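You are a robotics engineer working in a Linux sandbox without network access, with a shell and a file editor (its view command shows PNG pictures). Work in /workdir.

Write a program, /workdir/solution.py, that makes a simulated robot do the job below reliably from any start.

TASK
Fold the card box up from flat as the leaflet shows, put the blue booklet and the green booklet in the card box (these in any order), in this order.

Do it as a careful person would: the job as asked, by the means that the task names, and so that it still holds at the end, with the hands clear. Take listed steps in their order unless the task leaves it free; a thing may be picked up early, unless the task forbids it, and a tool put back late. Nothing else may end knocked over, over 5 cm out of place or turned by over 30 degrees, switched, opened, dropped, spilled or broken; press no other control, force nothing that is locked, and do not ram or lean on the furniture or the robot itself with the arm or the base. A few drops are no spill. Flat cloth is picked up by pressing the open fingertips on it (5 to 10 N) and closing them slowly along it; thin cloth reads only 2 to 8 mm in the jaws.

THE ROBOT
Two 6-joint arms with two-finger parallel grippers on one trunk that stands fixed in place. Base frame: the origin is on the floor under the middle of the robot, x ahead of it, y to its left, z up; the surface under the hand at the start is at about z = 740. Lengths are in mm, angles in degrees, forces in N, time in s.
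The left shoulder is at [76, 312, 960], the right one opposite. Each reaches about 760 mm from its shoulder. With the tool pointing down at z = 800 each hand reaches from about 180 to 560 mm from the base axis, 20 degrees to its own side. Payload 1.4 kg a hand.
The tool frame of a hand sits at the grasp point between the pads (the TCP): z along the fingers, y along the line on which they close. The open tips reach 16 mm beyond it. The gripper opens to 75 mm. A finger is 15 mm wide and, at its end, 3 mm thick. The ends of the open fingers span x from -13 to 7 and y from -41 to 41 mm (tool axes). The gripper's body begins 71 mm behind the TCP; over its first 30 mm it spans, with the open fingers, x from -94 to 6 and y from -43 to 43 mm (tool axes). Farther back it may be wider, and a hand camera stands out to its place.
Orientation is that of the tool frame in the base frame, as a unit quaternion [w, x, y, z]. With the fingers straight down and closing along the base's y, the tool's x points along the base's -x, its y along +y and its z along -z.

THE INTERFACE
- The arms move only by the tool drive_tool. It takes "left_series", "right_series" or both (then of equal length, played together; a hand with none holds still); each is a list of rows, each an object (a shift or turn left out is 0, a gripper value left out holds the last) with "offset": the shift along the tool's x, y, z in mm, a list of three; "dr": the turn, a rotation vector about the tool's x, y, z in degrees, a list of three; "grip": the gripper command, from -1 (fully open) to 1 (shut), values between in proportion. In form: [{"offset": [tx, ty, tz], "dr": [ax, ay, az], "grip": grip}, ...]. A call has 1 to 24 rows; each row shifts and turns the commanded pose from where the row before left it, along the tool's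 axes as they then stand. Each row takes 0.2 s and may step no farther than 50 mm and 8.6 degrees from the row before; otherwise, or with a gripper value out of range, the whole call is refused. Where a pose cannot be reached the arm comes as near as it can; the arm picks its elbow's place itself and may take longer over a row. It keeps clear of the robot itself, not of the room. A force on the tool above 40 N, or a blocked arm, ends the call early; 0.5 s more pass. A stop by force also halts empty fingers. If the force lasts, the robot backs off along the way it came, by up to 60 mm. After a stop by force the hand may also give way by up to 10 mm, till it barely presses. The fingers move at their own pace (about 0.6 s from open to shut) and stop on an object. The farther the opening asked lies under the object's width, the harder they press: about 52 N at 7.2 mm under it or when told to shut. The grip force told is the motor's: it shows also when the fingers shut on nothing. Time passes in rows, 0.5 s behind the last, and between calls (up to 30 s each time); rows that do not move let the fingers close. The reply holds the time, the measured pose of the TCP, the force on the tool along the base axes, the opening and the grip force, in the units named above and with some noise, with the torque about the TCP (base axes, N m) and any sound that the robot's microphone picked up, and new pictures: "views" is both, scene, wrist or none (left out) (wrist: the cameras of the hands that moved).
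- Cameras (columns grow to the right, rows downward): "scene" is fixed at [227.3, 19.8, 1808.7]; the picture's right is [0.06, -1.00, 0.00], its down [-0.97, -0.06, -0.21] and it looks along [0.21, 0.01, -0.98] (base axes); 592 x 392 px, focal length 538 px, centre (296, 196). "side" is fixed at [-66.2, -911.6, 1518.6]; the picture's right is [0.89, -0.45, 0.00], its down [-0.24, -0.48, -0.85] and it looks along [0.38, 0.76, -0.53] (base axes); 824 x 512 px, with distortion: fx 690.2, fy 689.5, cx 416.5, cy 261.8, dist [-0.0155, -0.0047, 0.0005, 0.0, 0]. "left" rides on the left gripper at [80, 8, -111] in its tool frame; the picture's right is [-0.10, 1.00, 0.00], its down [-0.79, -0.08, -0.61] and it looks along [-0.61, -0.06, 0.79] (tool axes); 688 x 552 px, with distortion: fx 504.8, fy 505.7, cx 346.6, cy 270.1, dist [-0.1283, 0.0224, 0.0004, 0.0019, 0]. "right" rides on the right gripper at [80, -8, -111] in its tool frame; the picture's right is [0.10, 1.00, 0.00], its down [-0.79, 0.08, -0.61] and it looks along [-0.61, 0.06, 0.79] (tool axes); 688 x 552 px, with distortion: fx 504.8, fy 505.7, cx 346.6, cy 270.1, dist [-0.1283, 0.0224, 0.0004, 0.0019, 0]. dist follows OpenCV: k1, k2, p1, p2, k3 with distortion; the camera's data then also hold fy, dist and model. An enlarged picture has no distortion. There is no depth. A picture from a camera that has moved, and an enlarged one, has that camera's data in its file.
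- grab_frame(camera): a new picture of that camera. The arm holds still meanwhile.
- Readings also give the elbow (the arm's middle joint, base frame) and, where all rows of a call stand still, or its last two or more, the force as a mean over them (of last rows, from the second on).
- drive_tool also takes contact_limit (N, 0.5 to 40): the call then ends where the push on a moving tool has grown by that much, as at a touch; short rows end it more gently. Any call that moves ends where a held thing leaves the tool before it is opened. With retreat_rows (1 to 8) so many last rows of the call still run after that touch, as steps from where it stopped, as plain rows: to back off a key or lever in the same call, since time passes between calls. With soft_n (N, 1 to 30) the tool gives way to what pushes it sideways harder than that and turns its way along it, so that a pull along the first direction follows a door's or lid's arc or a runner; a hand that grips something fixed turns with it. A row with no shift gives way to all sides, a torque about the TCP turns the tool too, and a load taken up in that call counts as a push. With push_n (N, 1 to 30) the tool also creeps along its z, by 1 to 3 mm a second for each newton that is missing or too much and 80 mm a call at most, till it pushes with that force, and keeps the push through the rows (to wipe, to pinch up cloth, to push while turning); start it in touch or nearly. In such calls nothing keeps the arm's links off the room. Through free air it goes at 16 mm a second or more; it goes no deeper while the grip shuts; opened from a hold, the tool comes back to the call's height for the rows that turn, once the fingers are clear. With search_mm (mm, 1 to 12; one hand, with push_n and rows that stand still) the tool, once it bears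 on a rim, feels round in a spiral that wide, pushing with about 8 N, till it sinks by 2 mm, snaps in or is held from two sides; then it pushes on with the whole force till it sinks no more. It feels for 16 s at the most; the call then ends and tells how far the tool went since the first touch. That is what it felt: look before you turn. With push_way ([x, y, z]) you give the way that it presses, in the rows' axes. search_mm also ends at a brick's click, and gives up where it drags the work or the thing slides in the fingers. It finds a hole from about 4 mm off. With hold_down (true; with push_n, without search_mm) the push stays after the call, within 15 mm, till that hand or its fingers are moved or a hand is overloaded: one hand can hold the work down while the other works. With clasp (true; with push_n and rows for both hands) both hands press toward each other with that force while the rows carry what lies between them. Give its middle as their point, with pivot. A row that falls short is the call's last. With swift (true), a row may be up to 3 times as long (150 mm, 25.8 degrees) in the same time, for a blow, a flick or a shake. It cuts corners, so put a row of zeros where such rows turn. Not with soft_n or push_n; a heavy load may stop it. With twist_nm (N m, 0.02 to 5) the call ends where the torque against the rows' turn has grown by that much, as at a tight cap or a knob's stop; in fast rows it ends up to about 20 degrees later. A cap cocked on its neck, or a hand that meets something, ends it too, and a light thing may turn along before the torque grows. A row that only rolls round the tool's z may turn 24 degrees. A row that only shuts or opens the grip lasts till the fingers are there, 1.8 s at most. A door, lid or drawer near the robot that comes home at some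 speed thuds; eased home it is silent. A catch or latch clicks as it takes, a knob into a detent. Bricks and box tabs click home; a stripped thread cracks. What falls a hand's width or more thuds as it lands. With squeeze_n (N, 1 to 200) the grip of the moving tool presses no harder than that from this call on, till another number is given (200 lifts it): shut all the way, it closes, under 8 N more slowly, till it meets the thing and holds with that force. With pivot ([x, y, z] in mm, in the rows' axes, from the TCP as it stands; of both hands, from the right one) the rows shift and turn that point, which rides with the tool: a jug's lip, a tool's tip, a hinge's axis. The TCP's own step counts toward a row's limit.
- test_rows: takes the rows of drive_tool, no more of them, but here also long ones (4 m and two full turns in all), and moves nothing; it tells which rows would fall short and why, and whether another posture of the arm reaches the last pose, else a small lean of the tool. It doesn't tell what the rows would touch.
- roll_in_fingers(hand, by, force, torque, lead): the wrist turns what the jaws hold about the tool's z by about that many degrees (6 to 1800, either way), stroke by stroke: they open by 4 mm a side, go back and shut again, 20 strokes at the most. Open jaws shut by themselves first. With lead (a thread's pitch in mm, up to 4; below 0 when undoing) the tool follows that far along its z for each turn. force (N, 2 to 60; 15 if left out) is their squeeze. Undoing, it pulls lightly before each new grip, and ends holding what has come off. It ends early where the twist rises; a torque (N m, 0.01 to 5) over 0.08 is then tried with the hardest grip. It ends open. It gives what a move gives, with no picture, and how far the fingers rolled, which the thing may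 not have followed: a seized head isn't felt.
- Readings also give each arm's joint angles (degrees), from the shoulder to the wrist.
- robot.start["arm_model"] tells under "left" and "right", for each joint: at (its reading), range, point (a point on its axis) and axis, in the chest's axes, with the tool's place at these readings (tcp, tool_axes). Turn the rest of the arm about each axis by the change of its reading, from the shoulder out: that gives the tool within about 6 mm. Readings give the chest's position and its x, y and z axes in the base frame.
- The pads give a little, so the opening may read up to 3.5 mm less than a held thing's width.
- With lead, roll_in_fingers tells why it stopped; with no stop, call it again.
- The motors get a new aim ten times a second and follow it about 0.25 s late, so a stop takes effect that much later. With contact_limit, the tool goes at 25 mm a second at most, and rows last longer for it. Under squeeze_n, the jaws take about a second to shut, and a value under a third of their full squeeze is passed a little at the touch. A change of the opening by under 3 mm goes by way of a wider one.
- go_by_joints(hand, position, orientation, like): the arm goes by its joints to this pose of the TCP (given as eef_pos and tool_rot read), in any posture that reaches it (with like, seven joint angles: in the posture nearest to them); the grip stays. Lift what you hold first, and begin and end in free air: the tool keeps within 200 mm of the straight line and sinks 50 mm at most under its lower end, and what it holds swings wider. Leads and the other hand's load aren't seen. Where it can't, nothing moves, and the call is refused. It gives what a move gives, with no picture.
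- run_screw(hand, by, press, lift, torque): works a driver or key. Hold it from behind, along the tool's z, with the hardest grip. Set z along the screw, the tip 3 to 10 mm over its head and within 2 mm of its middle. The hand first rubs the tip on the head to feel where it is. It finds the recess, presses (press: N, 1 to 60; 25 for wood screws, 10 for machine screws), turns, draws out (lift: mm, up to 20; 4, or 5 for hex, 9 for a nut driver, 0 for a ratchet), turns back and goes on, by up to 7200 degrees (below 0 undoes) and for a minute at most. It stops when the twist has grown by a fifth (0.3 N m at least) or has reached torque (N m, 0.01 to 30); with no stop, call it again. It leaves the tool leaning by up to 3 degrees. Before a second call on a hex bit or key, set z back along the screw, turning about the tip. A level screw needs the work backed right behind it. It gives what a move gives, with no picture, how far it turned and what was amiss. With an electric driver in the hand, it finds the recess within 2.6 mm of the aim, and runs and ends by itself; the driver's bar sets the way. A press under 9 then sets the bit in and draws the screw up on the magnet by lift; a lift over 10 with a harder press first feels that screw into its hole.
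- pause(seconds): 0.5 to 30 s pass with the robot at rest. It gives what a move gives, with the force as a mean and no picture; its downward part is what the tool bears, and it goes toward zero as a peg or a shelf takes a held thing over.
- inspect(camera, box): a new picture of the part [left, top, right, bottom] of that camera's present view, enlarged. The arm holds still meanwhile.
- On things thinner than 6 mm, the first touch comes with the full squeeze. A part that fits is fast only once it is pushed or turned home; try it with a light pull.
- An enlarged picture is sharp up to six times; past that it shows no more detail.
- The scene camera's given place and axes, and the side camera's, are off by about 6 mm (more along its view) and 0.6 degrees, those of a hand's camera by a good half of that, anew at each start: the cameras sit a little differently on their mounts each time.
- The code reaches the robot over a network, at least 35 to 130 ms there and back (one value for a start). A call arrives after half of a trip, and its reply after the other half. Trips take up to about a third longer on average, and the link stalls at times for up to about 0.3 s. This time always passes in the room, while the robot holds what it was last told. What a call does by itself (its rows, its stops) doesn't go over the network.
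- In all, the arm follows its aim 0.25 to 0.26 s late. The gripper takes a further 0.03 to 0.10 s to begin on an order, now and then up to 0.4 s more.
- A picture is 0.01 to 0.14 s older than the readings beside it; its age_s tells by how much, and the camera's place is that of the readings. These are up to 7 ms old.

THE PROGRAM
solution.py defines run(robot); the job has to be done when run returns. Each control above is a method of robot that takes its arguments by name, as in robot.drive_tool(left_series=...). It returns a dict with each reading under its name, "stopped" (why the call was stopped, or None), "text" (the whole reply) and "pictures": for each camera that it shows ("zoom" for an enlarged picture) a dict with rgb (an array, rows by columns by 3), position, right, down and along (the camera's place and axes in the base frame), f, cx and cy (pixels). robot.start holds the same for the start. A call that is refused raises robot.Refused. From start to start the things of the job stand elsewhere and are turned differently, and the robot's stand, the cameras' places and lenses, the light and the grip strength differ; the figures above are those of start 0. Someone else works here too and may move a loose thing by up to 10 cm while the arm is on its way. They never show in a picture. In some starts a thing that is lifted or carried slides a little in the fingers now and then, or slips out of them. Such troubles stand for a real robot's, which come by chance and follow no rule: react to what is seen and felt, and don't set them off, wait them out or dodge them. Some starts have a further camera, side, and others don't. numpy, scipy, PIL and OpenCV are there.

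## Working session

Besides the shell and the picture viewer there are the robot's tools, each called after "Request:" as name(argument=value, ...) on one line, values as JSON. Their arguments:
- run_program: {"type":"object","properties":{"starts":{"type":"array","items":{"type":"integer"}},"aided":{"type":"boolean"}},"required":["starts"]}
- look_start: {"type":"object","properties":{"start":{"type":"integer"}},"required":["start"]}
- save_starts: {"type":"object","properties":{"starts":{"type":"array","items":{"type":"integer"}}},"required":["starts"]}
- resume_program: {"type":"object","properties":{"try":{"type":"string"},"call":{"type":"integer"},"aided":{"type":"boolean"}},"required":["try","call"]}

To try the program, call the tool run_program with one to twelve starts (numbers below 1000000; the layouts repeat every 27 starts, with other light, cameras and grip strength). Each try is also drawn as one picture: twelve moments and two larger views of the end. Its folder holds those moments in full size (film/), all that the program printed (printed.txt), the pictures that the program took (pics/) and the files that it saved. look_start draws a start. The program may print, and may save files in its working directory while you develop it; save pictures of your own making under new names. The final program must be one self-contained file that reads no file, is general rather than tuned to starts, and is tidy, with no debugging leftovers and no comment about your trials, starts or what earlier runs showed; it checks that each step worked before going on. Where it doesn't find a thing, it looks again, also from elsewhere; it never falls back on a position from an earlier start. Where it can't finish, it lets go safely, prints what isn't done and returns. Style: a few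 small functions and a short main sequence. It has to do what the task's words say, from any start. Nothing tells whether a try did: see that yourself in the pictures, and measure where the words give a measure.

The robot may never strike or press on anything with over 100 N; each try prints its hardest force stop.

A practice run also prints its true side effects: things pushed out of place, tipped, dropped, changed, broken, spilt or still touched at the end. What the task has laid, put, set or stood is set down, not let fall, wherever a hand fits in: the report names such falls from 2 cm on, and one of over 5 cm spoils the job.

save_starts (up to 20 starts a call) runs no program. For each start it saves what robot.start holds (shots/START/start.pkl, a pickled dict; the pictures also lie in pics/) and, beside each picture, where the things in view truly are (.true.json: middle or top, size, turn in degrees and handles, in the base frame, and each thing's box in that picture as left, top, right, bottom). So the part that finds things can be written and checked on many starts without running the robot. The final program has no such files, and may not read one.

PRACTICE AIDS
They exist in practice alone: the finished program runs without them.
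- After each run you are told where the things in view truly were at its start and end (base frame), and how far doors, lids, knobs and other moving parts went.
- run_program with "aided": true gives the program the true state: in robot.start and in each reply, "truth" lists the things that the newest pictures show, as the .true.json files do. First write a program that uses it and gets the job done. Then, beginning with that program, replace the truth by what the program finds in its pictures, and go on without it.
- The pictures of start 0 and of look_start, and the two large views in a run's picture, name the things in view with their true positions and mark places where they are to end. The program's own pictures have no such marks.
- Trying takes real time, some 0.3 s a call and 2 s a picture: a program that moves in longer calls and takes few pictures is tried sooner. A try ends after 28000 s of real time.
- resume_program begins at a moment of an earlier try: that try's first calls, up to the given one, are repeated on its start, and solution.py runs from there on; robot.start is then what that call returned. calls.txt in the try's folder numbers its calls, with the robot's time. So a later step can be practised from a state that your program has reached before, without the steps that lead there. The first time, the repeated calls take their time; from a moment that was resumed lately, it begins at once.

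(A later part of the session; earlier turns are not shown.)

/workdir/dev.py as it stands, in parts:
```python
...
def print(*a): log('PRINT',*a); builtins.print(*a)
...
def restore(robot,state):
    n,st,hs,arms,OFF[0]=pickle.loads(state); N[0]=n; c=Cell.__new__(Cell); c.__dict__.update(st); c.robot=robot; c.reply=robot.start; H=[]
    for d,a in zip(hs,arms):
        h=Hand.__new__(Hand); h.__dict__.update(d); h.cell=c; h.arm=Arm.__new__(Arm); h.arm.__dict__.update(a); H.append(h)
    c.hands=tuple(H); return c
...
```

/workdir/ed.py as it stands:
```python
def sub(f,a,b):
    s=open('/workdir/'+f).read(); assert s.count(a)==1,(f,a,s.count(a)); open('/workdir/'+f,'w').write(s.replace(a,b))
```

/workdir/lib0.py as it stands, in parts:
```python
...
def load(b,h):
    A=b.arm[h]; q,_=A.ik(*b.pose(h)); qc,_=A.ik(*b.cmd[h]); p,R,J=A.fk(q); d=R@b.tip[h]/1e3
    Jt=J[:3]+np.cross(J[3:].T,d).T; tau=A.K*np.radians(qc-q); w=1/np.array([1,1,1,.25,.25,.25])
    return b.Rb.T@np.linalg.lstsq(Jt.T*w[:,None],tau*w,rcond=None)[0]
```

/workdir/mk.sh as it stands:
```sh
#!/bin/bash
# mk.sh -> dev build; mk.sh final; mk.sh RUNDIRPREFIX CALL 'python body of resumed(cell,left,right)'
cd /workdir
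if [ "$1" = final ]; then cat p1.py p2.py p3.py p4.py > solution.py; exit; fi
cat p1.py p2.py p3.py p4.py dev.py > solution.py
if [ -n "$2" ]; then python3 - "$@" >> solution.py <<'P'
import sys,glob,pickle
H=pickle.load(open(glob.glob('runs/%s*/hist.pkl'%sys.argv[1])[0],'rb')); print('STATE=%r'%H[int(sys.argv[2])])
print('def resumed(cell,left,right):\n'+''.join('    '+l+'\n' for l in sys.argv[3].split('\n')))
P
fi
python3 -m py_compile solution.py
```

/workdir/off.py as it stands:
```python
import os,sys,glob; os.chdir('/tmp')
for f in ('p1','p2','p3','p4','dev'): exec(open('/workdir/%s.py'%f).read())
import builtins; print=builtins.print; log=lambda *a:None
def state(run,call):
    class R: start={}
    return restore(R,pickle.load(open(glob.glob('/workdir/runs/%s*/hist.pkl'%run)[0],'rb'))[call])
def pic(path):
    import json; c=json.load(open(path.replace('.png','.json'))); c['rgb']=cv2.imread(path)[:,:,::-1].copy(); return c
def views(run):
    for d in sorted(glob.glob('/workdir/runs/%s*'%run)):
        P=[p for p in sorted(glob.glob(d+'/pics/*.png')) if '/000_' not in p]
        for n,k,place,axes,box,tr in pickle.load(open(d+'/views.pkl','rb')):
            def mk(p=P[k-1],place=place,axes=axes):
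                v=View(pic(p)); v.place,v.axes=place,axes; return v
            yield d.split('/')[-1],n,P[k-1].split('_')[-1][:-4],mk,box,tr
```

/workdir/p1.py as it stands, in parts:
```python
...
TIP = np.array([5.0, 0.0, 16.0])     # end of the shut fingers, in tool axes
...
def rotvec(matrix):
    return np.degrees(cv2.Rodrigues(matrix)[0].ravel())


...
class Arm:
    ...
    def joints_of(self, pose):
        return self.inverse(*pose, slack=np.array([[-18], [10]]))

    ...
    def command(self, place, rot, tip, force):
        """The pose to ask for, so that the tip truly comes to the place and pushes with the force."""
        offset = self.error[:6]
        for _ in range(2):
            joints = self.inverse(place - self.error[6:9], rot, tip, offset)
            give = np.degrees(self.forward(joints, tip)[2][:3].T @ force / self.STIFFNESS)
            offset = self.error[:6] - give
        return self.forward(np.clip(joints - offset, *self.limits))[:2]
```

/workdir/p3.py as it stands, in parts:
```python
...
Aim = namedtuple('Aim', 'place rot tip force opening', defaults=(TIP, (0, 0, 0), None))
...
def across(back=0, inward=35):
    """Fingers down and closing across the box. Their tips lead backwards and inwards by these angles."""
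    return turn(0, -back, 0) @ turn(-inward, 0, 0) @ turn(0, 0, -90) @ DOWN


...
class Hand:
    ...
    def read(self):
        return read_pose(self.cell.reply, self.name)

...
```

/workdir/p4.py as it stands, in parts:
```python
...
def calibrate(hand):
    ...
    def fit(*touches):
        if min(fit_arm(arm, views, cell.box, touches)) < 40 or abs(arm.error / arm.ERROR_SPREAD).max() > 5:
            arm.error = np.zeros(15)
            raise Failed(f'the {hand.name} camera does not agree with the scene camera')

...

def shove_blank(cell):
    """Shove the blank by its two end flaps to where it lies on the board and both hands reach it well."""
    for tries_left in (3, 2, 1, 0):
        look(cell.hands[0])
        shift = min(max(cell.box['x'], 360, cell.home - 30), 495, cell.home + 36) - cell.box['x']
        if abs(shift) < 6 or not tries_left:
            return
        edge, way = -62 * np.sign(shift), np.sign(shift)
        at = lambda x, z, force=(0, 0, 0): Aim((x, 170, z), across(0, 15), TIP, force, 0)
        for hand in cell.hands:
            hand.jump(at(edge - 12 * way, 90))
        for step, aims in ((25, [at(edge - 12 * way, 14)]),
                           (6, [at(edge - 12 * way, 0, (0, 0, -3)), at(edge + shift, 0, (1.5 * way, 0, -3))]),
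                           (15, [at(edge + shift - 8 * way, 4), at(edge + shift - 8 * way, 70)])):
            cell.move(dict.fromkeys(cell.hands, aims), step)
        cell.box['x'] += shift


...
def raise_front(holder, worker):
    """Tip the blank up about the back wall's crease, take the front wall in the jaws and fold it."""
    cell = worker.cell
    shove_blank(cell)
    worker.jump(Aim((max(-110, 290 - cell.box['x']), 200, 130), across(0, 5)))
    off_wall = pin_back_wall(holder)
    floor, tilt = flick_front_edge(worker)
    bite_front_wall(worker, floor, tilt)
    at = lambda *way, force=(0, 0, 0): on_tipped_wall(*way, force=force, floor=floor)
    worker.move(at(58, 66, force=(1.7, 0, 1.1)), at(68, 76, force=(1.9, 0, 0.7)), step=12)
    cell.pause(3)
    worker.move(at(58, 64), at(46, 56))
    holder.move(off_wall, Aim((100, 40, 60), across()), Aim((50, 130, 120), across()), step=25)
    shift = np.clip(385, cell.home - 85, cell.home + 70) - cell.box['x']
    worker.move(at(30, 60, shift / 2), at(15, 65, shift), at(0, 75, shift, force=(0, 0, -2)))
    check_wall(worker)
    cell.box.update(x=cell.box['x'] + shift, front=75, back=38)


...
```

Request:
run_program(starts=[7,6,17,5], aided=true)

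```text
start 7: the program crashed; ended at 102 s after 58 calls; force stops 0; side effects: order box front is still touched; order box back is still touched; picture: runs/063_start7/film.png
truly, at the start (base frame, mm): card box middle [312.0, 24.0, 753.0], turned -91.0 degrees; blue booklet middle [364.0, 361.0, 763.0], turned -62.0 degrees; card box inside top [316.0, 24.0, 755.0], turned -91.0 degrees; green booklet middle [286.0, -313.0, 763.0], turned 176.0 degrees; card box right inner wall middle [311.0, -148.0, 753.0], turned to 0.0 degrees (shut 90.0, open 0.0); card box right wall top middle [311.0, -121.0, 753.0], turned to 0.0 degrees (shut 90.0, open 0.0); card box right outer wall middle [311.0, -94.0, 753.0], turned to 0.0 degrees (shut 90.0, open 0.0); card box right front ear middle [227.0, -92.0, 753.0], turned to 0.0 degrees (shut 90.0, open 0.0); card box right back ear middle [395.0, -94.0, 753.0], turned to 0.0 degrees (shut 90.0, open 0.0); blue work board middle [302.0, 24.0, 746.0], turned -91.0 degrees; card box front wall middle [227.0, 25.0, 753.0], turned to 0.0 degrees (shut 90.0, open 0.0); card box back wall middle [398.0, 23.0, 753.0], turned to 0.0 degrees (shut 90.0, open 0.0); leaflet middle [579.0, -60.0, 873.0], turned -93.0 degrees; card box left outer wall middle [313.0, 141.0, 753.0], turned to 0.0 degrees (shut 90.0, open 0.0); card box left front ear middle [229.0, 141.0, 753.0], turned to 0.0 degrees (shut 90.0, open 0.0); card box left back ear middle [398.0, 140.0, 753.0], turned to 0.0 degrees (shut 90.0, open 0.0)
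truly, at the end (base frame, mm): card box middle [366.0, 22.0, 798.0], turned -91.0 degrees; blue booklet middle [364.0, 361.0, 763.0], turned -62.0 degrees; card box inside top [370.0, 22.0, 796.0], turned -91.0 degrees; green booklet middle [286.0, -313.0, 763.0], turned 176.0 degrees; card box back wall middle [434.0, 21.0, 754.0], turned to 44.5 degrees (shut 90.0, open 0.0); card box front wall middle [309.0, 23.0, 861.0], turned to 10.1 degrees (shut 90.0, open 0.0); card box right front ear middle [308.0, -94.0, 860.0], turned to 0.0 degrees (shut 90.0, open 0.0); card box left back ear middle [435.0, 137.0, 754.0], turned to 0.2 degrees (shut 90.0, open 0.0); card box left outer wall middle [369.0, 139.0, 798.0], turned to 0.9 degrees (shut 90.0, open 0.0); card box right outer wall middle [364.0, -96.0, 798.0], turned to 0.6 degrees (shut 90.0, open 0.0); card box right back ear middle [430.0, -96.0, 754.0], turned to 0.2 degrees (shut 90.0, open 0.0); blue work board middle [302.0, 24.0, 746.0], turned -91.0 degrees; card box right wall top middle [364.0, -123.0, 798.0], turned to -0.0 degrees (shut 90.0, open 0.0); card box left wall top middle [370.0, 167.0, 798.0], turned to 0.0 degrees (shut 90.0, open 0.0); card box left front ear middle [312.0, 140.0, 860.0], turned to 0.0 degrees (shut 90.0, open 0.0); card box right inner wall middle [364.0, -150.0, 798.0], turned to 0.0 degrees (shut 90.0, open 0.0)
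truly, parts that move: card box right inner wall turns from 90 (shut) to 0 (open) degrees: 0 at the start, 0 to 0 on the way, 0 at the end; card box right wall top turns from 90 (shut) to 0 (open) degrees: 0 at the start, 0 to 0 on the way, -0 at the end; card box right outer wall turns from 90 (shut) to 0 (open) degrees: 0 at the start, 0 to 0.7 on the way, 0.6 at the end; card box right front ear turns from 90 (shut) to 0 (open) degrees: 0 at the start, 0 to 0 on the way, 0 at the end; card box right back ear turns from 90 (shut) to 0 (open) degrees: 0 at the start, 0 to 0.2 on the way, 0.2 at the end; card box front wall turns from 90 (shut) to 0 (open) degrees: 0 at the start, 0 to 10.1 on the way, 10.1 at the end; card box back wall turns from 90 (shut) to 0 (open) degrees: 0 at the start, 0 to 44.5 on the way, 44.5 at the end; card box left outer wall turns from 90 (shut) to 0 (open) degrees: 0 at the start, 0 to 1 on the way, 0.9 at the end
Traceback (most recent call last):
  File "solution.py", line 1164, in run
    else: _run(robot)
          ~~~~^^^^^^^
  File "solution.py", line 1059, in run
    while steps and attempt(cell, *steps[0]):
                    ~~~~~~~^^^^^^^^^^^^^^^^^
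  File "solution.py", line 1037, in attempt
    step()
    ~~~~^^
  File "solution.py", line 1050, in <lambda>
    ('fold the front wall', lambda: raise_front(left, right)),
                                    ~~~~~~~~~~~^^^^^^^^^^^^^
  File "solution.py", line 731, in raise_front
    worker.move(at(58, 66, force=(1.7, 0, 1.1)), at(68, 76, force=(1.9, 0, 0.7)), step=12)
    ~~~~~~~~~~~^^^^^^^^^^^^^^^^^^^^^^^^^^^^^^^^^^^^^^^^^^^^^^^^^^^^^^^^^^^^^^^^^^^^^^^^^^^
  File "solution.py", line 500, in move
    self.cell.move({self: aims}, step)
    ~~~~~~~~~~~~~~^^^^^^^^^^^^^^^^^^^^
  File "solution.py", line 1102, in _move
    _m(s,ways,step)
    ~~^^^^^^^^^^^^^
  File "solution.py", line 425, in move
    done = self.play(plans)
  File "solution.py", line 440, in play
    reply = self.call('drive_tool', **series)
  File "solution.py", line 1087, in _call
    HIST[N[0]]=pickle.dumps((N[0],st,[{a:b for a,b in h.__dict__.items() if a not in('cell','arm')} for h in s.hands],[h.arm.__dict__ for h in s.hands],OFF[0]))
               ~~~~~~~~~~~~^^^^^^^^^^^^^^^^^^^^^^^^^^^^^^^^^^^^^^^^^^^^^^^^^^^^^^^^^^^^^^^^^^^^^^^^^^^^^^^^^^^^^^^^^^^^^^^^^^^^^^^^^^^^^^^^^^^^^^^^^^^^^^^^^^^^^
_pickle.PicklingError: Can't pickle <class '<run_path>.Aim'>: import of module '<run_path>' failed

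start 6: the program crashed; ended at 94 s after 50 calls; force stops 0; side effects: order box front is still touched; order box back is still touched; picture: runs/063_start6/film.png
truly, at the start (base frame, mm): card box middle [406.0, 104.0, 753.0], turned -90.0 degrees; blue booklet middle [382.0, 463.0, 760.0], turned 69.0 degrees; card box inside top [410.0, 104.0, 755.0], turned -90.0 degrees; green booklet middle [434.0, -214.0, 763.0], turned 42.0 degrees; card box left front ear middle [321.0, 221.0, 753.0], turned to 0.0 degrees (shut 90.0, open 0.0); card box right front ear middle [321.0, -13.0, 753.0], turned to 0.0 degrees (shut 90.0, open 0.0); card box left outer wall middle [405.0, 222.0, 753.0], turned to 0.0 degrees (shut 90.0, open 0.0); card box left wall top middle [405.0, 249.0, 753.0], turned to 0.0 degrees (shut 90.0, open 0.0); card box left inner wall middle [405.0, 276.0, 753.0], turned to 0.0 degrees (shut 90.0, open 0.0); card box front wall middle [320.0, 104.0, 753.0], turned to 0.0 degrees (shut 90.0, open 0.0); card box right outer wall middle [406.0, -13.0, 753.0], turned to 0.0 degrees (shut 90.0, open 0.0); card box right wall top middle [406.0, -41.0, 753.0], turned to 0.0 degrees (shut 90.0, open 0.0); card box right inner wall middle [406.0, -68.0, 753.0], turned to 0.0 degrees (shut 90.0, open 0.0); blue work board middle [396.0, 104.0, 746.0], turned -90.0 degrees; card box left back ear middle [490.0, 221.0, 753.0], turned to 0.0 degrees (shut 90.0, open 0.0); card box back wall middle [491.0, 104.0, 753.0], turned to -0.0 degrees (shut 90.0, open 0.0)
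truly, at the end (base frame, mm): card box middle [422.0, 104.0, 796.0], turned -90.0 degrees; blue booklet middle [382.0, 463.0, 759.0], turned 70.0 degrees; card box inside top [426.0, 104.0, 795.0], turned -90.0 degrees; green booklet middle [434.0, -214.0, 763.0], turned 42.0 degrees; card box back wall middle [490.0, 104.0, 754.0], turned to 42.7 degrees (shut 90.0, open 0.0); card box front wall middle [363.0, 103.0, 858.0], turned to 12.0 degrees (shut 90.0, open 0.0); card box right front ear middle [365.0, -14.0, 857.0], turned to 0.0 degrees (shut 90.0, open 0.0); blue work board middle [396.0, 104.0, 746.0], turned -90.0 degrees; card box left back ear middle [488.0, 221.0, 754.0], turned to 0.2 degrees (shut 90.0, open 0.0); card box left outer wall middle [421.0, 221.0, 796.0], turned to 0.6 degrees (shut 90.0, open 0.0); card box right back ear middle [490.0, -13.0, 754.0], turned to 0.1 degrees (shut 90.0, open 0.0); card box right outer wall middle [422.0, -14.0, 796.0], turned to 0.4 degrees (shut 90.0, open 0.0); card box left front ear middle [363.0, 220.0, 857.0], turned to 0.0 degrees (shut 90.0, open 0.0); card box left wall top middle [421.0, 249.0, 796.0], turned to -0.0 degrees (shut 90.0, open 0.0); card box right wall top middle [423.0, -41.0, 796.0], turned to -0.0 degrees (shut 90.0, open 0.0); card box left inner wall middle [421.0, 275.0, 797.0], turned to -0.0 degrees (shut 90.0, open 0.0)
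truly, parts that move: card box left front ear turns from 90 (shut) to 0 (open) degrees: 0 at the start, 0 to 0 on the way, 0 at the end; card box right front ear turns from 90 (shut) to 0 (open) degrees: 0 at the start, 0 to 0 on the way, 0 at the end; card box left outer wall turns from 90 (shut) to 0 (open) degrees: 0 at the start, 0 to 0.6 on the way, 0.6 at the end; card box left wall top turns from 90 (shut) to 0 (open) degrees: 0 at the start, 0 to 0 on the way, -0 at the end; card box left inner wall turns from 90 (shut) to 0 (open) degrees: 0 at the start, 0 to 0 on the way, -0 at the end; card box front wall turns from 90 (shut) to 0 (open) degrees: 0 at the start, 0 to 12 on the way, 12 at the end; card box right outer wall turns from 90 (shut) to 0 (open) degrees: 0 at the start, 0 to 0.4 on the way, 0.4 at the end; card box right wall top turns from 90 (shut) to 0 (open) degrees: 0 at the start, 0 to 0 on the way, -0 at the end
Traceback (most recent call last):
  File "solution.py", line 1164, in run
    else: _run(robot)
          ~~~~^^^^^^^
  File "solution.py", line 1059, in run
    while steps and attempt(cell, *steps[0]):
                    ~~~~~~~^^^^^^^^^^^^^^^^^
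  File "solution.py", line 1037, in attempt
    step()
    ~~~~^^
  File "solution.py", line 1050, in <lambda>
    ('fold the front wall', lambda: raise_front(left, right)),
                                    ~~~~~~~~~~~^^^^^^^^^^^^^
  File "solution.py", line 731, in raise_front
    worker.move(at(58, 66, force=(1.7, 0, 1.1)), at(68, 76, force=(1.9, 0, 0.7)), step=12)
    ~~~~~~~~~~~^^^^^^^^^^^^^^^^^^^^^^^^^^^^^^^^^^^^^^^^^^^^^^^^^^^^^^^^^^^^^^^^^^^^^^^^^^^
  File "solution.py", line 500, in move
    self.cell.move({self: aims}, step)
    ~~~~~~~~~~~~~~^^^^^^^^^^^^^^^^^^^^
  File "solution.py", line 1102, in _move
    _m(s,ways,step)
    ~~^^^^^^^^^^^^^
  File "solution.py", line 425, in move
    done = self.play(plans)
  File "solution.py", line 440, in play
    reply = self.call('drive_tool', **series)
  File "solution.py", line 1087, in _call
    HIST[N[0]]=pickle.dumps((N[0],st,[{a:b for a,b in h.__dict__.items() if a not in('cell','arm')} for h in s.hands],[h.arm.__dict__ for h in s.hands],OFF[0]))
               ~~~~~~~~~~~~^^^^^^^^^^^^^^^^^^^^^^^^^^^^^^^^^^^^^^^^^^^^^^^^^^^^^^^^^^^^^^^^^^^^^^^^^^^^^^^^^^^^^^^^^^^^^^^^^^^^^^^^^^^^^^^^^^^^^^^^^^^^^^^^^^^^^
_pickle.PicklingError: Can't pickle <class '<run_path>.Aim'>: import of module '<run_path>' failed

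start 17: the program crashed; ended at 92 s after 50 calls; force stops 0; side effects: order box front is still touched; order box back is still touched; picture: runs/063_start17/film.png
truly, at the start (base frame, mm): card box middle [367.0, 65.0, 753.0], turned -91.0 degrees; blue booklet middle [442.0, 369.0, 763.0], turned 94.0 degrees; card box inside top [371.0, 64.0, 755.0], turned -91.0 degrees; green booklet middle [431.0, -265.0, 763.0], turned -131.0 degrees; card box right front ear middle [280.0, -51.0, 753.0], turned to 0.0 degrees (shut 90.0, open 0.0); card box right wall top middle [364.0, -80.0, 753.0], turned to 0.0 degrees (shut 90.0, open 0.0); card box right outer wall middle [365.0, -53.0, 753.0], turned to 0.0 degrees (shut 90.0, open 0.0); card box right inner wall middle [364.0, -107.0, 753.0], turned to 0.0 degrees (shut 90.0, open 0.0); card box left inner wall middle [369.0, 236.0, 753.0], turned to 0.0 degrees (shut 90.0, open 0.0); card box left wall top middle [369.0, 209.0, 753.0], turned to 0.0 degrees (shut 90.0, open 0.0); card box front wall middle [281.0, 66.0, 753.0], turned to 0.0 degrees (shut 90.0, open 0.0); card box left front ear middle [284.0, 183.0, 753.0], turned to 0.0 degrees (shut 90.0, open 0.0); card box left outer wall middle [369.0, 182.0, 753.0], turned to 0.0 degrees (shut 90.0, open 0.0); blue work board middle [357.0, 65.0, 746.0], turned -91.0 degrees; card box right back ear middle [449.0, -54.0, 753.0], turned to 0.0 degrees (shut 90.0, open 0.0); card box left back ear middle [453.0, 180.0, 753.0], turned to 0.0 degrees (shut 90.0, open 0.0)
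truly, at the end (base frame, mm): card box middle [383.0, 64.0, 797.0], turned -91.0 degrees; blue booklet middle [442.0, 369.0, 763.0], turned 94.0 degrees; card box inside top [387.0, 64.0, 796.0], turned -91.0 degrees; green booklet middle [431.0, -265.0, 763.0], turned -131.0 degrees; card box back wall middle [451.0, 63.0, 754.0], turned to 44.1 degrees (shut 90.0, open 0.0); card box front wall middle [326.0, 65.0, 861.0], turned to 10.7 degrees (shut 90.0, open 0.0); card box right front ear middle [326.0, -52.0, 859.0], turned to 0.0 degrees (shut 90.0, open 0.0); blue work board middle [357.0, 65.0, 746.0], turned -91.0 degrees; card box left back ear middle [451.0, 180.0, 754.0], turned to 0.2 degrees (shut 90.0, open 0.0); card box right outer wall middle [382.0, -53.0, 797.0], turned to 0.4 degrees (shut 90.0, open 0.0); card box left outer wall middle [385.0, 182.0, 797.0], turned to 0.5 degrees (shut 90.0, open 0.0); card box right back ear middle [448.0, -53.0, 754.0], turned to 0.1 degrees (shut 90.0, open 0.0); card box right wall top middle [382.0, -81.0, 798.0], turned to -0.0 degrees (shut 90.0, open 0.0); card box left wall top middle [385.0, 209.0, 798.0], turned to -0.0 degrees (shut 90.0, open 0.0); card box left front ear middle [328.0, 182.0, 859.0], turned to 0.0 degrees (shut 90.0, open 0.0); card box right inner wall middle [382.0, -108.0, 798.0], turned to -0.0 degrees (shut 90.0, open 0.0)
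truly, parts that move: card box right front ear turns from 90 (shut) to 0 (open) degrees: 0 at the start, 0 to 0 on the way, 0 at the end; card box right wall top turns from 90 (shut) to 0 (open) degrees: 0 at the start, 0 to 0 on the way, -0 at the end; card box right outer wall turns from 90 (shut) to 0 (open) degrees: 0 at the start, 0 to 0.5 on the way, 0.4 at the end; card box right inner wall turns from 90 (shut) to 0 (open) degrees: 0 at the start, 0 to 0 on the way, -0 at the end; card box left inner wall turns from 90 (shut) to 0 (open) degrees: 0 at the start, 0 to 0 on the way, -0 at the end; card box left wall top turns from 90 (shut) to 0 (open) degrees: 0 at the start, 0 to 0 on the way, -0 at the end; card box front wall turns from 90 (shut) to 0 (open) degrees: 0 at the start, 0 to 10.7 on the way, 10.7 at the end; card box left front ear turns from 90 (shut) to 0 (open) degrees: 0 at the start, 0 to 0 on the way, 0 at the end
Traceback (most recent call last):
  File "solution.py", line 1164, in run
    else: _run(robot)
          ~~~~^^^^^^^
  File "solution.py", line 1059, in run
    while steps and attempt(cell, *steps[0]):
                    ~~~~~~~^^^^^^^^^^^^^^^^^
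  File "solution.py", line 1037, in attempt
    step()
    ~~~~^^
  File "solution.py", line 1050, in <lambda>
    ('fold the front wall', lambda: raise_front(left, right)),
                                    ~~~~~~~~~~~^^^^^^^^^^^^^
  File "solution.py", line 731, in raise_front
    worker.move(at(58, 66, force=(1.7, 0, 1.1)), at(68, 76, force=(1.9, 0, 0.7)), step=12)
    ~~~~~~~~~~~^^^^^^^^^^^^^^^^^^^^^^^^^^^^^^^^^^^^^^^^^^^^^^^^^^^^^^^^^^^^^^^^^^^^^^^^^^^
  File "solution.py", line 500, in move
    self.cell.move({self: aims}, step)
    ~~~~~~~~~~~~~~^^^^^^^^^^^^^^^^^^^^
  File "solution.py", line 1102, in _move
    _m(s,ways,step)
    ~~^^^^^^^^^^^^^
  File "solution.py", line 425, in move
    done = self.play(plans)
  File "solution.py", line 440, in play
    reply = self.call('drive_tool', **series)
  File "solution.py", line 1087, in _call
    HIST[N[0]]=pickle.dumps((N[0],st,[{a:b for a,b in h.__dict__.items() if a not in('cell','arm')} for h in s.hands],[h.arm.__dict__ for h in s.hands],OFF[0]))
               ~~~~~~~~~~~~^^^^^^^^^^^^^^^^^^^^^^^^^^^^^^^^^^^^^^^^^^^^^^^^^^^^^^^^^^^^^^^^^^^^^^^^^^^^^^^^^^^^^^^^^^^^^^^^^^^^^^^^^^^^^^^^^^^^^^^^^^^^^^^^^^^^^
_pickle.PicklingError: Can't pickle <class '<run_path>.Aim'>: import of module '<run_path>' failed

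start 5: the program crashed; ended at 150 s after 82 calls; force stops 0; side effects: order box front is still touched; order box back is still touched; picture: runs/063_start5/film.png
truly, at the start (base frame, mm): card box middle [512.0, 23.0, 753.0], turned -90.0 degrees; blue booklet middle [590.0, 303.0, 763.0], turned -4.0 degrees; card box inside top [516.0, 23.0, 755.0], turned -90.0 degrees; green booklet middle [467.0, -241.0, 763.0], turned -26.0 degrees; card box right front ear middle [428.0, -94.0, 753.0], turned to 0.0 degrees (shut 90.0, open 0.0); card box front wall middle [426.0, 23.0, 753.0], turned to 0.0 degrees (shut 90.0, open 0.0); card box right outer wall middle [512.0, -95.0, 753.0], turned to 0.0 degrees (shut 90.0, open 0.0); card box right wall top middle [512.0, -122.0, 753.0], turned to 0.0 degrees (shut 90.0, open 0.0); card box right inner wall middle [512.0, -149.0, 753.0], turned to 0.0 degrees (shut 90.0, open 0.0); blue work board middle [502.0, 23.0, 746.0], turned -90.0 degrees; card box left front ear middle [428.0, 140.0, 753.0], turned to 0.0 degrees (shut 90.0, open 0.0); card box right back ear middle [596.0, -94.0, 753.0], turned to 0.0 degrees (shut 90.0, open 0.0); card box left outer wall middle [512.0, 140.0, 753.0], turned to 0.0 degrees (shut 90.0, open 0.0); card box back wall middle [598.0, 23.0, 753.0], turned to 0.0 degrees (shut 90.0, open 0.0); card box left wall top middle [512.0, 168.0, 753.0], turned to 0.0 degrees (shut 90.0, open 0.0); card box left inner wall middle [512.0, 195.0, 753.0], turned to 0.0 degrees (shut 90.0, open 0.0)
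truly, at the end (base frame, mm): card box middle [508.0, 22.0, 797.0], turned -88.0 degrees; blue booklet middle [590.0, 303.0, 763.0], turned -4.0 degrees; card box inside top [512.0, 22.0, 795.0], turned -88.0 degrees; green booklet middle [467.0, -241.0, 763.0], turned -26.0 degrees; card box back wall middle [576.0, 24.0, 754.0], turned to 43.9 degrees (shut 90.0, open 0.0); card box front wall middle [451.0, 21.0, 860.0], turned to 12.1 degrees (shut 90.0, open 0.0); blue work board middle [502.0, 23.0, 746.0], turned -90.0 degrees; card box right front ear middle [455.0, -96.0, 859.0], turned to 0.0 degrees (shut 90.0, open 0.0); card box left back ear middle [571.0, 141.0, 754.0], turned to 0.2 degrees (shut 90.0, open 0.0); card box left outer wall middle [505.0, 140.0, 797.0], turned to 1.0 degrees (shut 90.0, open 0.0); card box right outer wall middle [511.0, -95.0, 797.0], turned to 0.7 degrees (shut 90.0, open 0.0); card box right back ear middle [578.0, -93.0, 754.0], turned to 0.1 degrees (shut 90.0, open 0.0); card box left wall top middle [504.0, 167.0, 798.0], turned to -0.0 degrees (shut 90.0, open 0.0); card box left front ear middle [448.0, 138.0, 859.0], turned to 0.0 degrees (shut 90.0, open 0.0); card box right wall top middle [512.0, -122.0, 798.0], turned to 0.0 degrees (shut 90.0, open 0.0); card box left inner wall middle [504.0, 194.0, 798.0], turned to -0.0 degrees (shut 90.0, open 0.0)
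truly, parts that move: card box right front ear turns from 90 (shut) to 0 (open) degrees: 0 at the start, 0 to 0 on the way, 0 at the end; card box front wall turns from 90 (shut) to 0 (open) degrees: 0 at the start, 0 to 12.1 on the way, 12.1 at the end; card box right outer wall turns from 90 (shut) to 0 (open) degrees: 0 at the start, 0 to 0.8 on the way, 0.7 at the end; card box right wall top turns from 90 (shut) to 0 (open) degrees: 0 at the start, 0 to 0 on the way, 0 at the end; card box right inner wall turns from 90 (shut) to 0 (open) degrees: 0 at the start, 0 to 0 on the way, 0 at the end; card box left front ear turns from 90 (shut) to 0 (open) degrees: 0 at the start, 0 to 0 on the way, 0 at the end; card box right back ear turns from 90 (shut) to 0 (open) degrees: 0 at the start, 0 to 0.1 on the way, 0.1 at the end; card box left outer wall turns from 90 (shut) to 0 (open) degrees: 0 at the start, 0 to 1 on the way, 1 at the end
Trying to fold the front wall: stopped in row 19 (left hand): the arm was blocked (hand on something outside); the commanded pose is now the measured one
Trying to fold the front wall: stopped in row 18 (left hand): the arm was blocked (hand on something outside); the commanded pose is now the measured one
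Trying to fold the front wall: stopped in row 18 (left hand): the arm was blocked (hand on something outside); the commanded pose is now the measured one
Traceback (most recent call last):
  File "solution.py", line 1164, in run
    else: _run(robot)
          ~~~~^^^^^^^
  File "solution.py", line 1059, in run
    while steps and attempt(cell, *steps[0]):
                    ~~~~~~~^^^^^^^^^^^^^^^^^
  File "solution.py", line 1037, in attempt
    step()
    ~~~~^^
  File "solution.py", line 1050, in <lambda>
    ('fold the front wall', lambda: raise_front(left, right)),
                                    ~~~~~~~~~~~^^^^^^^^^^^^^
  File "solution.py", line 731, in raise_front
    worker.move(at(58, 66, force=(1.7, 0, 1.1)), at(68, 76, force=(1.9, 0, 0.7)), step=12)
    ~~~~~~~~~~~^^^^^^^^^^^^^^^^^^^^^^^^^^^^^^^^^^^^^^^^^^^^^^^^^^^^^^^^^^^^^^^^^^^^^^^^^^^
  File "solution.py", line 500, in move
    self.cell.move({self: aims}, step)
    ~~~~~~~~~~~~~~^^^^^^^^^^^^^^^^^^^^
  File "solution.py", line 1102, in _move
    _m(s,ways,step)
    ~~^^^^^^^^^^^^^
  File "solution.py", line 425, in move
    done = self.play(plans)
  File "solution.py", line 440, in play
    reply = self.call('drive_tool', **series)
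  File "solution.py", line 1087, in _call
    HIST[N[0]]=pickle.dumps((N[0],st,[{a:b for a,b in h.__dict__.items() if a not in('cell','arm')} for h in s.hands],[h.arm.__dict__ for h in s.hands],OFF[0]))
               ~~~~~~~~~~~~^^^^^^^^^^^^^^^^^^^^^^^^^^^^^^^^^^^^^^^^^^^^^^^^^^^^^^^^^^^^^^^^^^^^^^^^^^^^^^^^^^^^^^^^^^^^^^^^^^^^^^^^^^^^^^^^^^^^^^^^^^^^^^^^^^^^^
_pickle.PicklingError: Can't pickle <class '<run_path>.Aim'>: import of module '<run_path>' failed
```

```bash
cd /workdir; python3 - <<'E'
from ed import sub
sub('dev.py',"[{a:b for a,b in h.__dict__.items() if a not in('cell','arm')} for h in s.hands]","[{a:[tuple(x) for x in b] if a=='put_down' else b for a,b in h.__dict__.items() if a not in('cell','arm')} for h in s.hands]")
sub('dev.py',"h.cell=c; ","h.cell=c; h.put_down=[Aim(*x) for x in h.put_down]; ")
E
sed -n '/^3[0-9] /,/^5[0-2] /p' runs/063_start5/log.txt | cut -c1-150 | head -36; echo; sed -n '33,70p' runs/063_start7/log.txt | cut -c1-130; grep -A3 "shove" runs/062_start1/log.txt | head -14
```

```text
30 calibrate:20 l [-43 199 127] e [-3 -1 -3] op0.0  box[0.2 0.1 0]
31 park:4 l [-232 465 187] e [3 2 -1] op0.0  box[0.2 0.1 0]
32 FIT n [480, 480]  [497.1 15.2 -0.4] box[0.2 0.1 0]
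33 look:6 l [-77 163 131] e [0 -2 1] op0.0  box[0.2 0.1 0]
34 look:7 l op75.1  box[0.2 0.1 0]
35 FIT n [222]  [497.8 18.2 -0.4] box[-0.5 -2.9 0]
36 raise_fro:4 r [-109 199 131] e [1 -1 1] op0.0  box[-0.5 -2.9 0]
37 pin_back_:4 l [94 5 17] e [0 0 1] op0.0  box[-0.5 -2.9 0]
   NOTE 38 stopped in row 19 (left hand): the arm was blocked (hand on something outside); the commanded pose is now the measured one
   STOP 38 stopped in row 19 (left hand): the arm was blocked (hand on something 
PRINT Trying to fold the front wall: stopped in row 19 (left hand): the arm was blocked (hand on something outside); the commanded pose is now the mea
39 withdraw:8 l op27.9  box[-6.5 -2.8 0]
40 withdraw:11 l [79 42 107] e [-5 2 -3] op27.9  box[-6.5 -2.8 0]
41 park:4 l [-236 460 183] e [0 0 -5] op27.9  box[-6.5 -2.8 0]
42 park:4 r [-229 500 187] e [0 1 -1] op0.0  box[-6.5 -2.8 0]
43 FIT n [475, 476]  [490.9 15.2 0] box[0.4 0.1 -0.4]
44 look:6 l [-71 163 132] e [0 -2 2] op27.9  box[0.4 0.1 -0.4]
45 look:7 l op74.3  box[0.4 0.1 -0.4]
46 FIT n [231]  [491.9 18.6 0.1] box[-0.6 -3.2 -0.4]
47 raise_fro:4 r [-109 198 132] e [1 -2 2] op0.0  box[-0.6 -3.2 -0.4]
48 pin_back_:4 l [94 3 20] e [0 -2 4] op0.0  box[-0.6 -3.2 -0.4]
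   NOTE 49 stopped in row 18 (left hand): the arm was blocked (hand on something outside); the commanded pose is now the measured one
   STOP 49 stopped in row 18 (left hand): the arm was blocked (hand on something 
PRINT Trying to fold the front wall: stopped in row 18 (left hand): the arm was blocked (hand on something outside); the commanded pose is now the mea
50 withdraw:8 l op28.0  box[-7.6 -4.2 0.6]

39 shove_bla:14 r [-73 169 15] e [1 -1 1] op0.0  box[-0.1 0.2 0]
40 shove_bla:14 l [-24 169 -1] e [2 -1 -1] op0.0  box[33.9 -1.3 -1]
40 shove_bla:14 r [-28 172 -1] e [-2 2 -1] op0.0  box[33.9 -1.3 -1]
41 shove_bla:14 l [-35 171 68] e [-1 1 -2] op0.0  box[36.9 -1.2 0]
41 shove_bla:14 r [-35 171 69] e [-1 1 -1] op0.0  box[36.9 -1.2 0]
42 look:6 l [-1 167 130] e [-1 2 0] op0.0  box[1 -1.2 0]
43 look:7 l op74.4  box[1 -1.2 0]
44 FIT n [118]  [352.8 24.6 -0.9] box[0.3 0 0.9]
45 raise_fro:4 r [-63 200 129] e [-1 0 -1] op0.0  box[0.3 0 0.9]
46 pin_back_:4 l [87 5 18] e [2 0 2] op0.2  box[0.3 0 0.9]
47 pin_back_:5 l [80 8 0] e [-5 3 -3] op0.2  box[0.3 1 0.9]
48 flick_fro:4 r [-121 33 13] e [2 1 1] op74.9  box[0.3 1 0.9]
49 flick_fro:5 r [-123 37 2] e [-3 5 2] op74.9  box[0.3 1 0.9]
50 flick_fro:7 r [-105 37 2] e [5 5 -1] op74.9  box[0.3 1 0.9]
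51 flick_fro:8 r [-51 35 102] e [26 3 -1] op74.9 bw4 box[-0.7 0 0.9] t5
52 flick_fro:9 r [-127 32 99] e [1 0 -1] op74.9  box[-0.7 0 0.9] t5
53 FIT n [138, 139, 74, 23] tilt 6.2/4.8 [352.7 25.4 -0.7] box[-0.7 -0.8 0.6] t5
54 bite_fron:5 r [-123 31 30] e [1 -1 1] op74.9  box[-0.7 -0.8 0.6] t5
55 bite_fron:6 r [-103 31 8] e [2 -1 2] op74.9  box[-0.7 -0.8 0.6] t5
56 bite_fron:7 r [-84 31 62] e [3 -1 1] op74.9 fw2 bw23 box[4.3 -0.8 0.6] t24
57 bite_fron:9 r [-59 28 82] e [-4 -4 1] op74.9 fw3 bw33 box[10.3 -0.7 0.6] t35
58 bite_fron:11 r [-35 34 110] e [-5 2 -6] op2.1 fw10 bw44 box[17.3 -0.5 0.6] t45
END 58 riw0 rwt0 row0 rfe0 rbe0 fw10 bw44 low0 lfe0 lbe0 liw0 lwt0 [-2 339 -35] [-80 -335 -35]
35 shove_bla:10 l [74 170 92] e [0 0 2] op74.9  box[-0.9 -1.4 -0.1]
36 shove_bla:10 r [70 164 88] e [-4 -6 -2] op0.0  box[-0.9 -1.4 -0.1]
37 shove_bla:14 l [75 170 18] e [1 0 4] op0.2  box[-0.9 -1.4 -0.1]
37 shove_bla:14 r [73 171 16] e [-1 1 2] op0.0  box[-0.9 -1.4 -0.1]
38 shove_bla:14 l [42 170 -2] e [-2 0 -2] op0.2  box[-20.9 -1.4 -1.1]
38 shove_bla:14 r [38 172 -2] e [-5 2 -2] op0.0  box[-20.9 -1.4 -1.1]
39 shove_bla:14 l [51 170 66] e [-1 0 -4] op0.2  box[-21.9 -1.4 -0.1]
39 shove_bla:14 r [52 171 70] e [0 1 0] op0.0  box[-21.9 -1.4 -0.1]
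40 look:2 l [-75 165 128] e [0 0 -2] op0.2  box[-3.6 -1.4 -0.1]
41 look:3 l op74.4  box[-3.6 -1.4 -0.1]
42 FIT n 248  [490.8 92.1 -0.5] box[0.6 0.1 0.7]
```

```bash
cd /workdir; cat > t9.py <<'E'
exec(open('/workdir/off.py').read())
def st(run,call):
    class R: start={}
    n,s,hs,arms,o=pickle.loads(pickle.load(open(glob.glob('/workdir/runs/%s/hist.pkl'%run)[0],'rb'))[call])
    for h in hs: h['put_down']=[]
    return restore(R,pickle.dumps((n,s,hs,arms,o)))
def show(tag,h,aim):
    a=h.command(aim); b=h.command(aim._replace(force=(0,0,0)))
    ja,jb=h.arm.joints_of(a),h.arm.joints_of(b)
    print(tag,'x',round(h.cell.box['x']),'off',(a[0]-b[0]).round(),round(np.linalg.norm(a[0]-b[0])),'turn',round(np.linalg.norm(rotvec(a[1]@b[1].T))),'dq',(ja-jb).round(),'q',jb.round(), h.arm.error[6:8])
pin=Aim((94,5,3),across(),TIP,(-3,0,-15))
for run,call in (('063_start5',37),('063_start5',48),('063_start5',70),('062_start1',45),('062_start24',37),('062_start6',37),('063_start7',46)):
    c=st(run,call); show(run,c.hands[0],pin)
for run,call in (('062_start1',80),('062_start24',72),('062_start6',72)):
    c=st(run,call)
    for f in (26,34): show(run+' wipe%d'%f,c.hands[0],Aim((32,50,18),across(-8,22),(5,20,16),(-4,0,-f)))
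E
python3 t9.py; grep -n -B1 -A1 "pin_back_:5" runs/063_start5/log.txt | cut -c1-130; grep -E "FIT|flick_fro:8" runs/063_start5/log.txt | tail -7 | cut -c1-130; grep -hE "FIT.*tilt|flick_fro:8" runs/063_start{6,17}/log.txt | cut -c1-130
```

```text
063_start5 x 498 off [-88 37 -90] 131 turn 23 dq [1 9 0 14 3 1] q [21 76 35 46 60 -62] [-20.4 -3.9]
063_start5 x 492 off [-85 37 -87] 127 turn 23 dq [1 9 0 14 3 1] q [21 76 35 48 60 -62] [-20.4 -3.9]
063_start5 x 477 off [-79 35 -81] 119 turn 21 dq [1 8 0 12 3 1] q [22 75 35 51 60 -62] [-20.4 -3.9]
062_start1 x 491 off [-66 27 -73] 102 turn 18 dq [0 8 0 9 4 1] q [16 74 35 59 57 -71] [2.2 0.2]
062_start24 x 462 off [-71 38 -82] 115 turn 20 dq [1 8 0 11 3 1] q [27 75 35 49 59 -56] [0.4 -16.8]
062_start6 x 417 off [-66 29 -55] 91 turn 16 dq [0 5 3 7 4 1] q [17 48 87 31 57 -69] [26.1 -4.3]
063_start7 x 353 off [-66 42 -56] 96 turn 18 dq [1 5 3 8 3 1] q [29 43 96 20 58 -56] [14.1 -4]
062_start1 wipe26 x 436 off [-83 31 -60] 107 turn 20 dq [0 8 5 6 2 1] q [18 46 84 50 68 -69] [2.2 0.2]
062_start1 wipe34 x 436 off [-100 40 -75] 131 turn 24 dq [0 11 7 6 3 1] q [18 46 84 50 68 -69] [2.2 0.2]
062_start24 wipe26 x 396 off [-83 51 -67] 119 turn 22 dq [1 8 5 7 1 1] q [34 46 83 42 67 -50] [0.4 -16.8]
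062_start24 wipe34 x 396 off [-101 67 -82] 146 turn 27 dq [1 11 7 8 2 1] q [34 46 83 42 67 -50] [0.4 -16.8]
062_start6 wipe26 x 392 off [-78 32 -46] 96 turn 18 dq [0 7 5 6 2 1] q [20 33 107 37 67 -67] [26.1 -4.3]
062_start6 wipe34 x 392 off [-93 41 -56] 116 turn 22 dq [0 9 6 6 3 1] q [20 33 107 37 67 -67] [26.1 -4.3]
69-70 pin_back_:4 l [95 4 19] e [1 -1 3] op0.1  box[-0.9 -3.6 -0.3]
70:71 pin_back_:5 l [86 8 -1] e [-8 3 -4] op0.1  box[-1.9 -3.6 -0.3]
71-72 flick_fro:4 r [-121 32 14] e [2 0 2] op74.3  box[-1.9 -3.6 -0.3]
46 FIT n [231]  [491.9 18.6 0.1] box[-0.6 -3.2 -0.4]
54 FIT n [480, 480]  [483.3 14.6 0.4] box[0.1 -0.2 0.2]
57 FIT n [222]  [484.2 18.3 0.4] box[-0.9 -4 0.2]
65 FIT n [482, 482]  [476.1 14.6 0.9] box[0.2 -0.2 -0.3]
68 FIT n [215]  [477.2 18 1] box[-0.9 -3.6 -0.3]
75 flick_fro:8 r [-78 38 93] e [-1 6 -9] op75.0 fw4 bw30 box[7.1 -3.7 -0.3] t31
77 FIT n [138, 144, 131, 38] tilt 5.5/5.3 [475.7 18 1] box[-0.4 -3.6 -0.3] t5
43 flick_fro:8 r [-75 38 91] e [2 6 -10] op75.1 fw4 bw30 box[7.6 -0.7 -0.1] t31
45 FIT n [151, 150, 127, 49] tilt 4.9/5.0 [415.3 108.5 0.3] box[-0.3 -5.1 0] t5
43 flick_fro:8 r [-75 38 96] e [2 6 -6] op75.0 fw4 bw31 box[8.8 -0.4 0] t32
45 FIT n [154, 156, 64, 43] tilt 6.0/5.3 [367.6 69.1 -1.3] box[-0.3 -0.3 -0.2] t5
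```

```bash
cd /workdir; python3 - <<'E'
from ed import sub
sub('p1.py',"""            offset = self.error[:6] - give
""","""            offset = self.error[:6] - give / max(1, abs(give).max() / self.MOST_GIVE)
""")
sub('p1.py',"""    ERROR_SPREAD""","""    MOST_GIVE = 11.5                                  # a joint that lags much more counts as blocked
    ERROR_SPREAD""")
sub('p4.py',"""        shift = min(max(cell.box['x'], 360, cell.home - 30), 495, cell.home + 36) - cell.box['x']
""","""        shift = shift_to_reach(cell, (350, 485), (-26, 36))
""")
sub('p4.py',"""def shove_blank(cell):""",'''def shift_to_reach(cell, reach, room):
    """The shift along x that brings the box within this reach, as far as this room on the board allows."""
    x = cell.box['x']
    goal = np.clip(x, *np.add(reach, cell.hands[0].arm.error[6]))
    return np.clip(goal, *np.add(room, cell.home)) - x


def shove_blank(cell):''')
sub('p4.py',"np.clip(385, cell.home - 85, cell.home + 70) - cell.box['x']","shift_to_reach(cell, (378, 378), (-85, 70))")
E
./mk.sh
```

```text
(no output)
```

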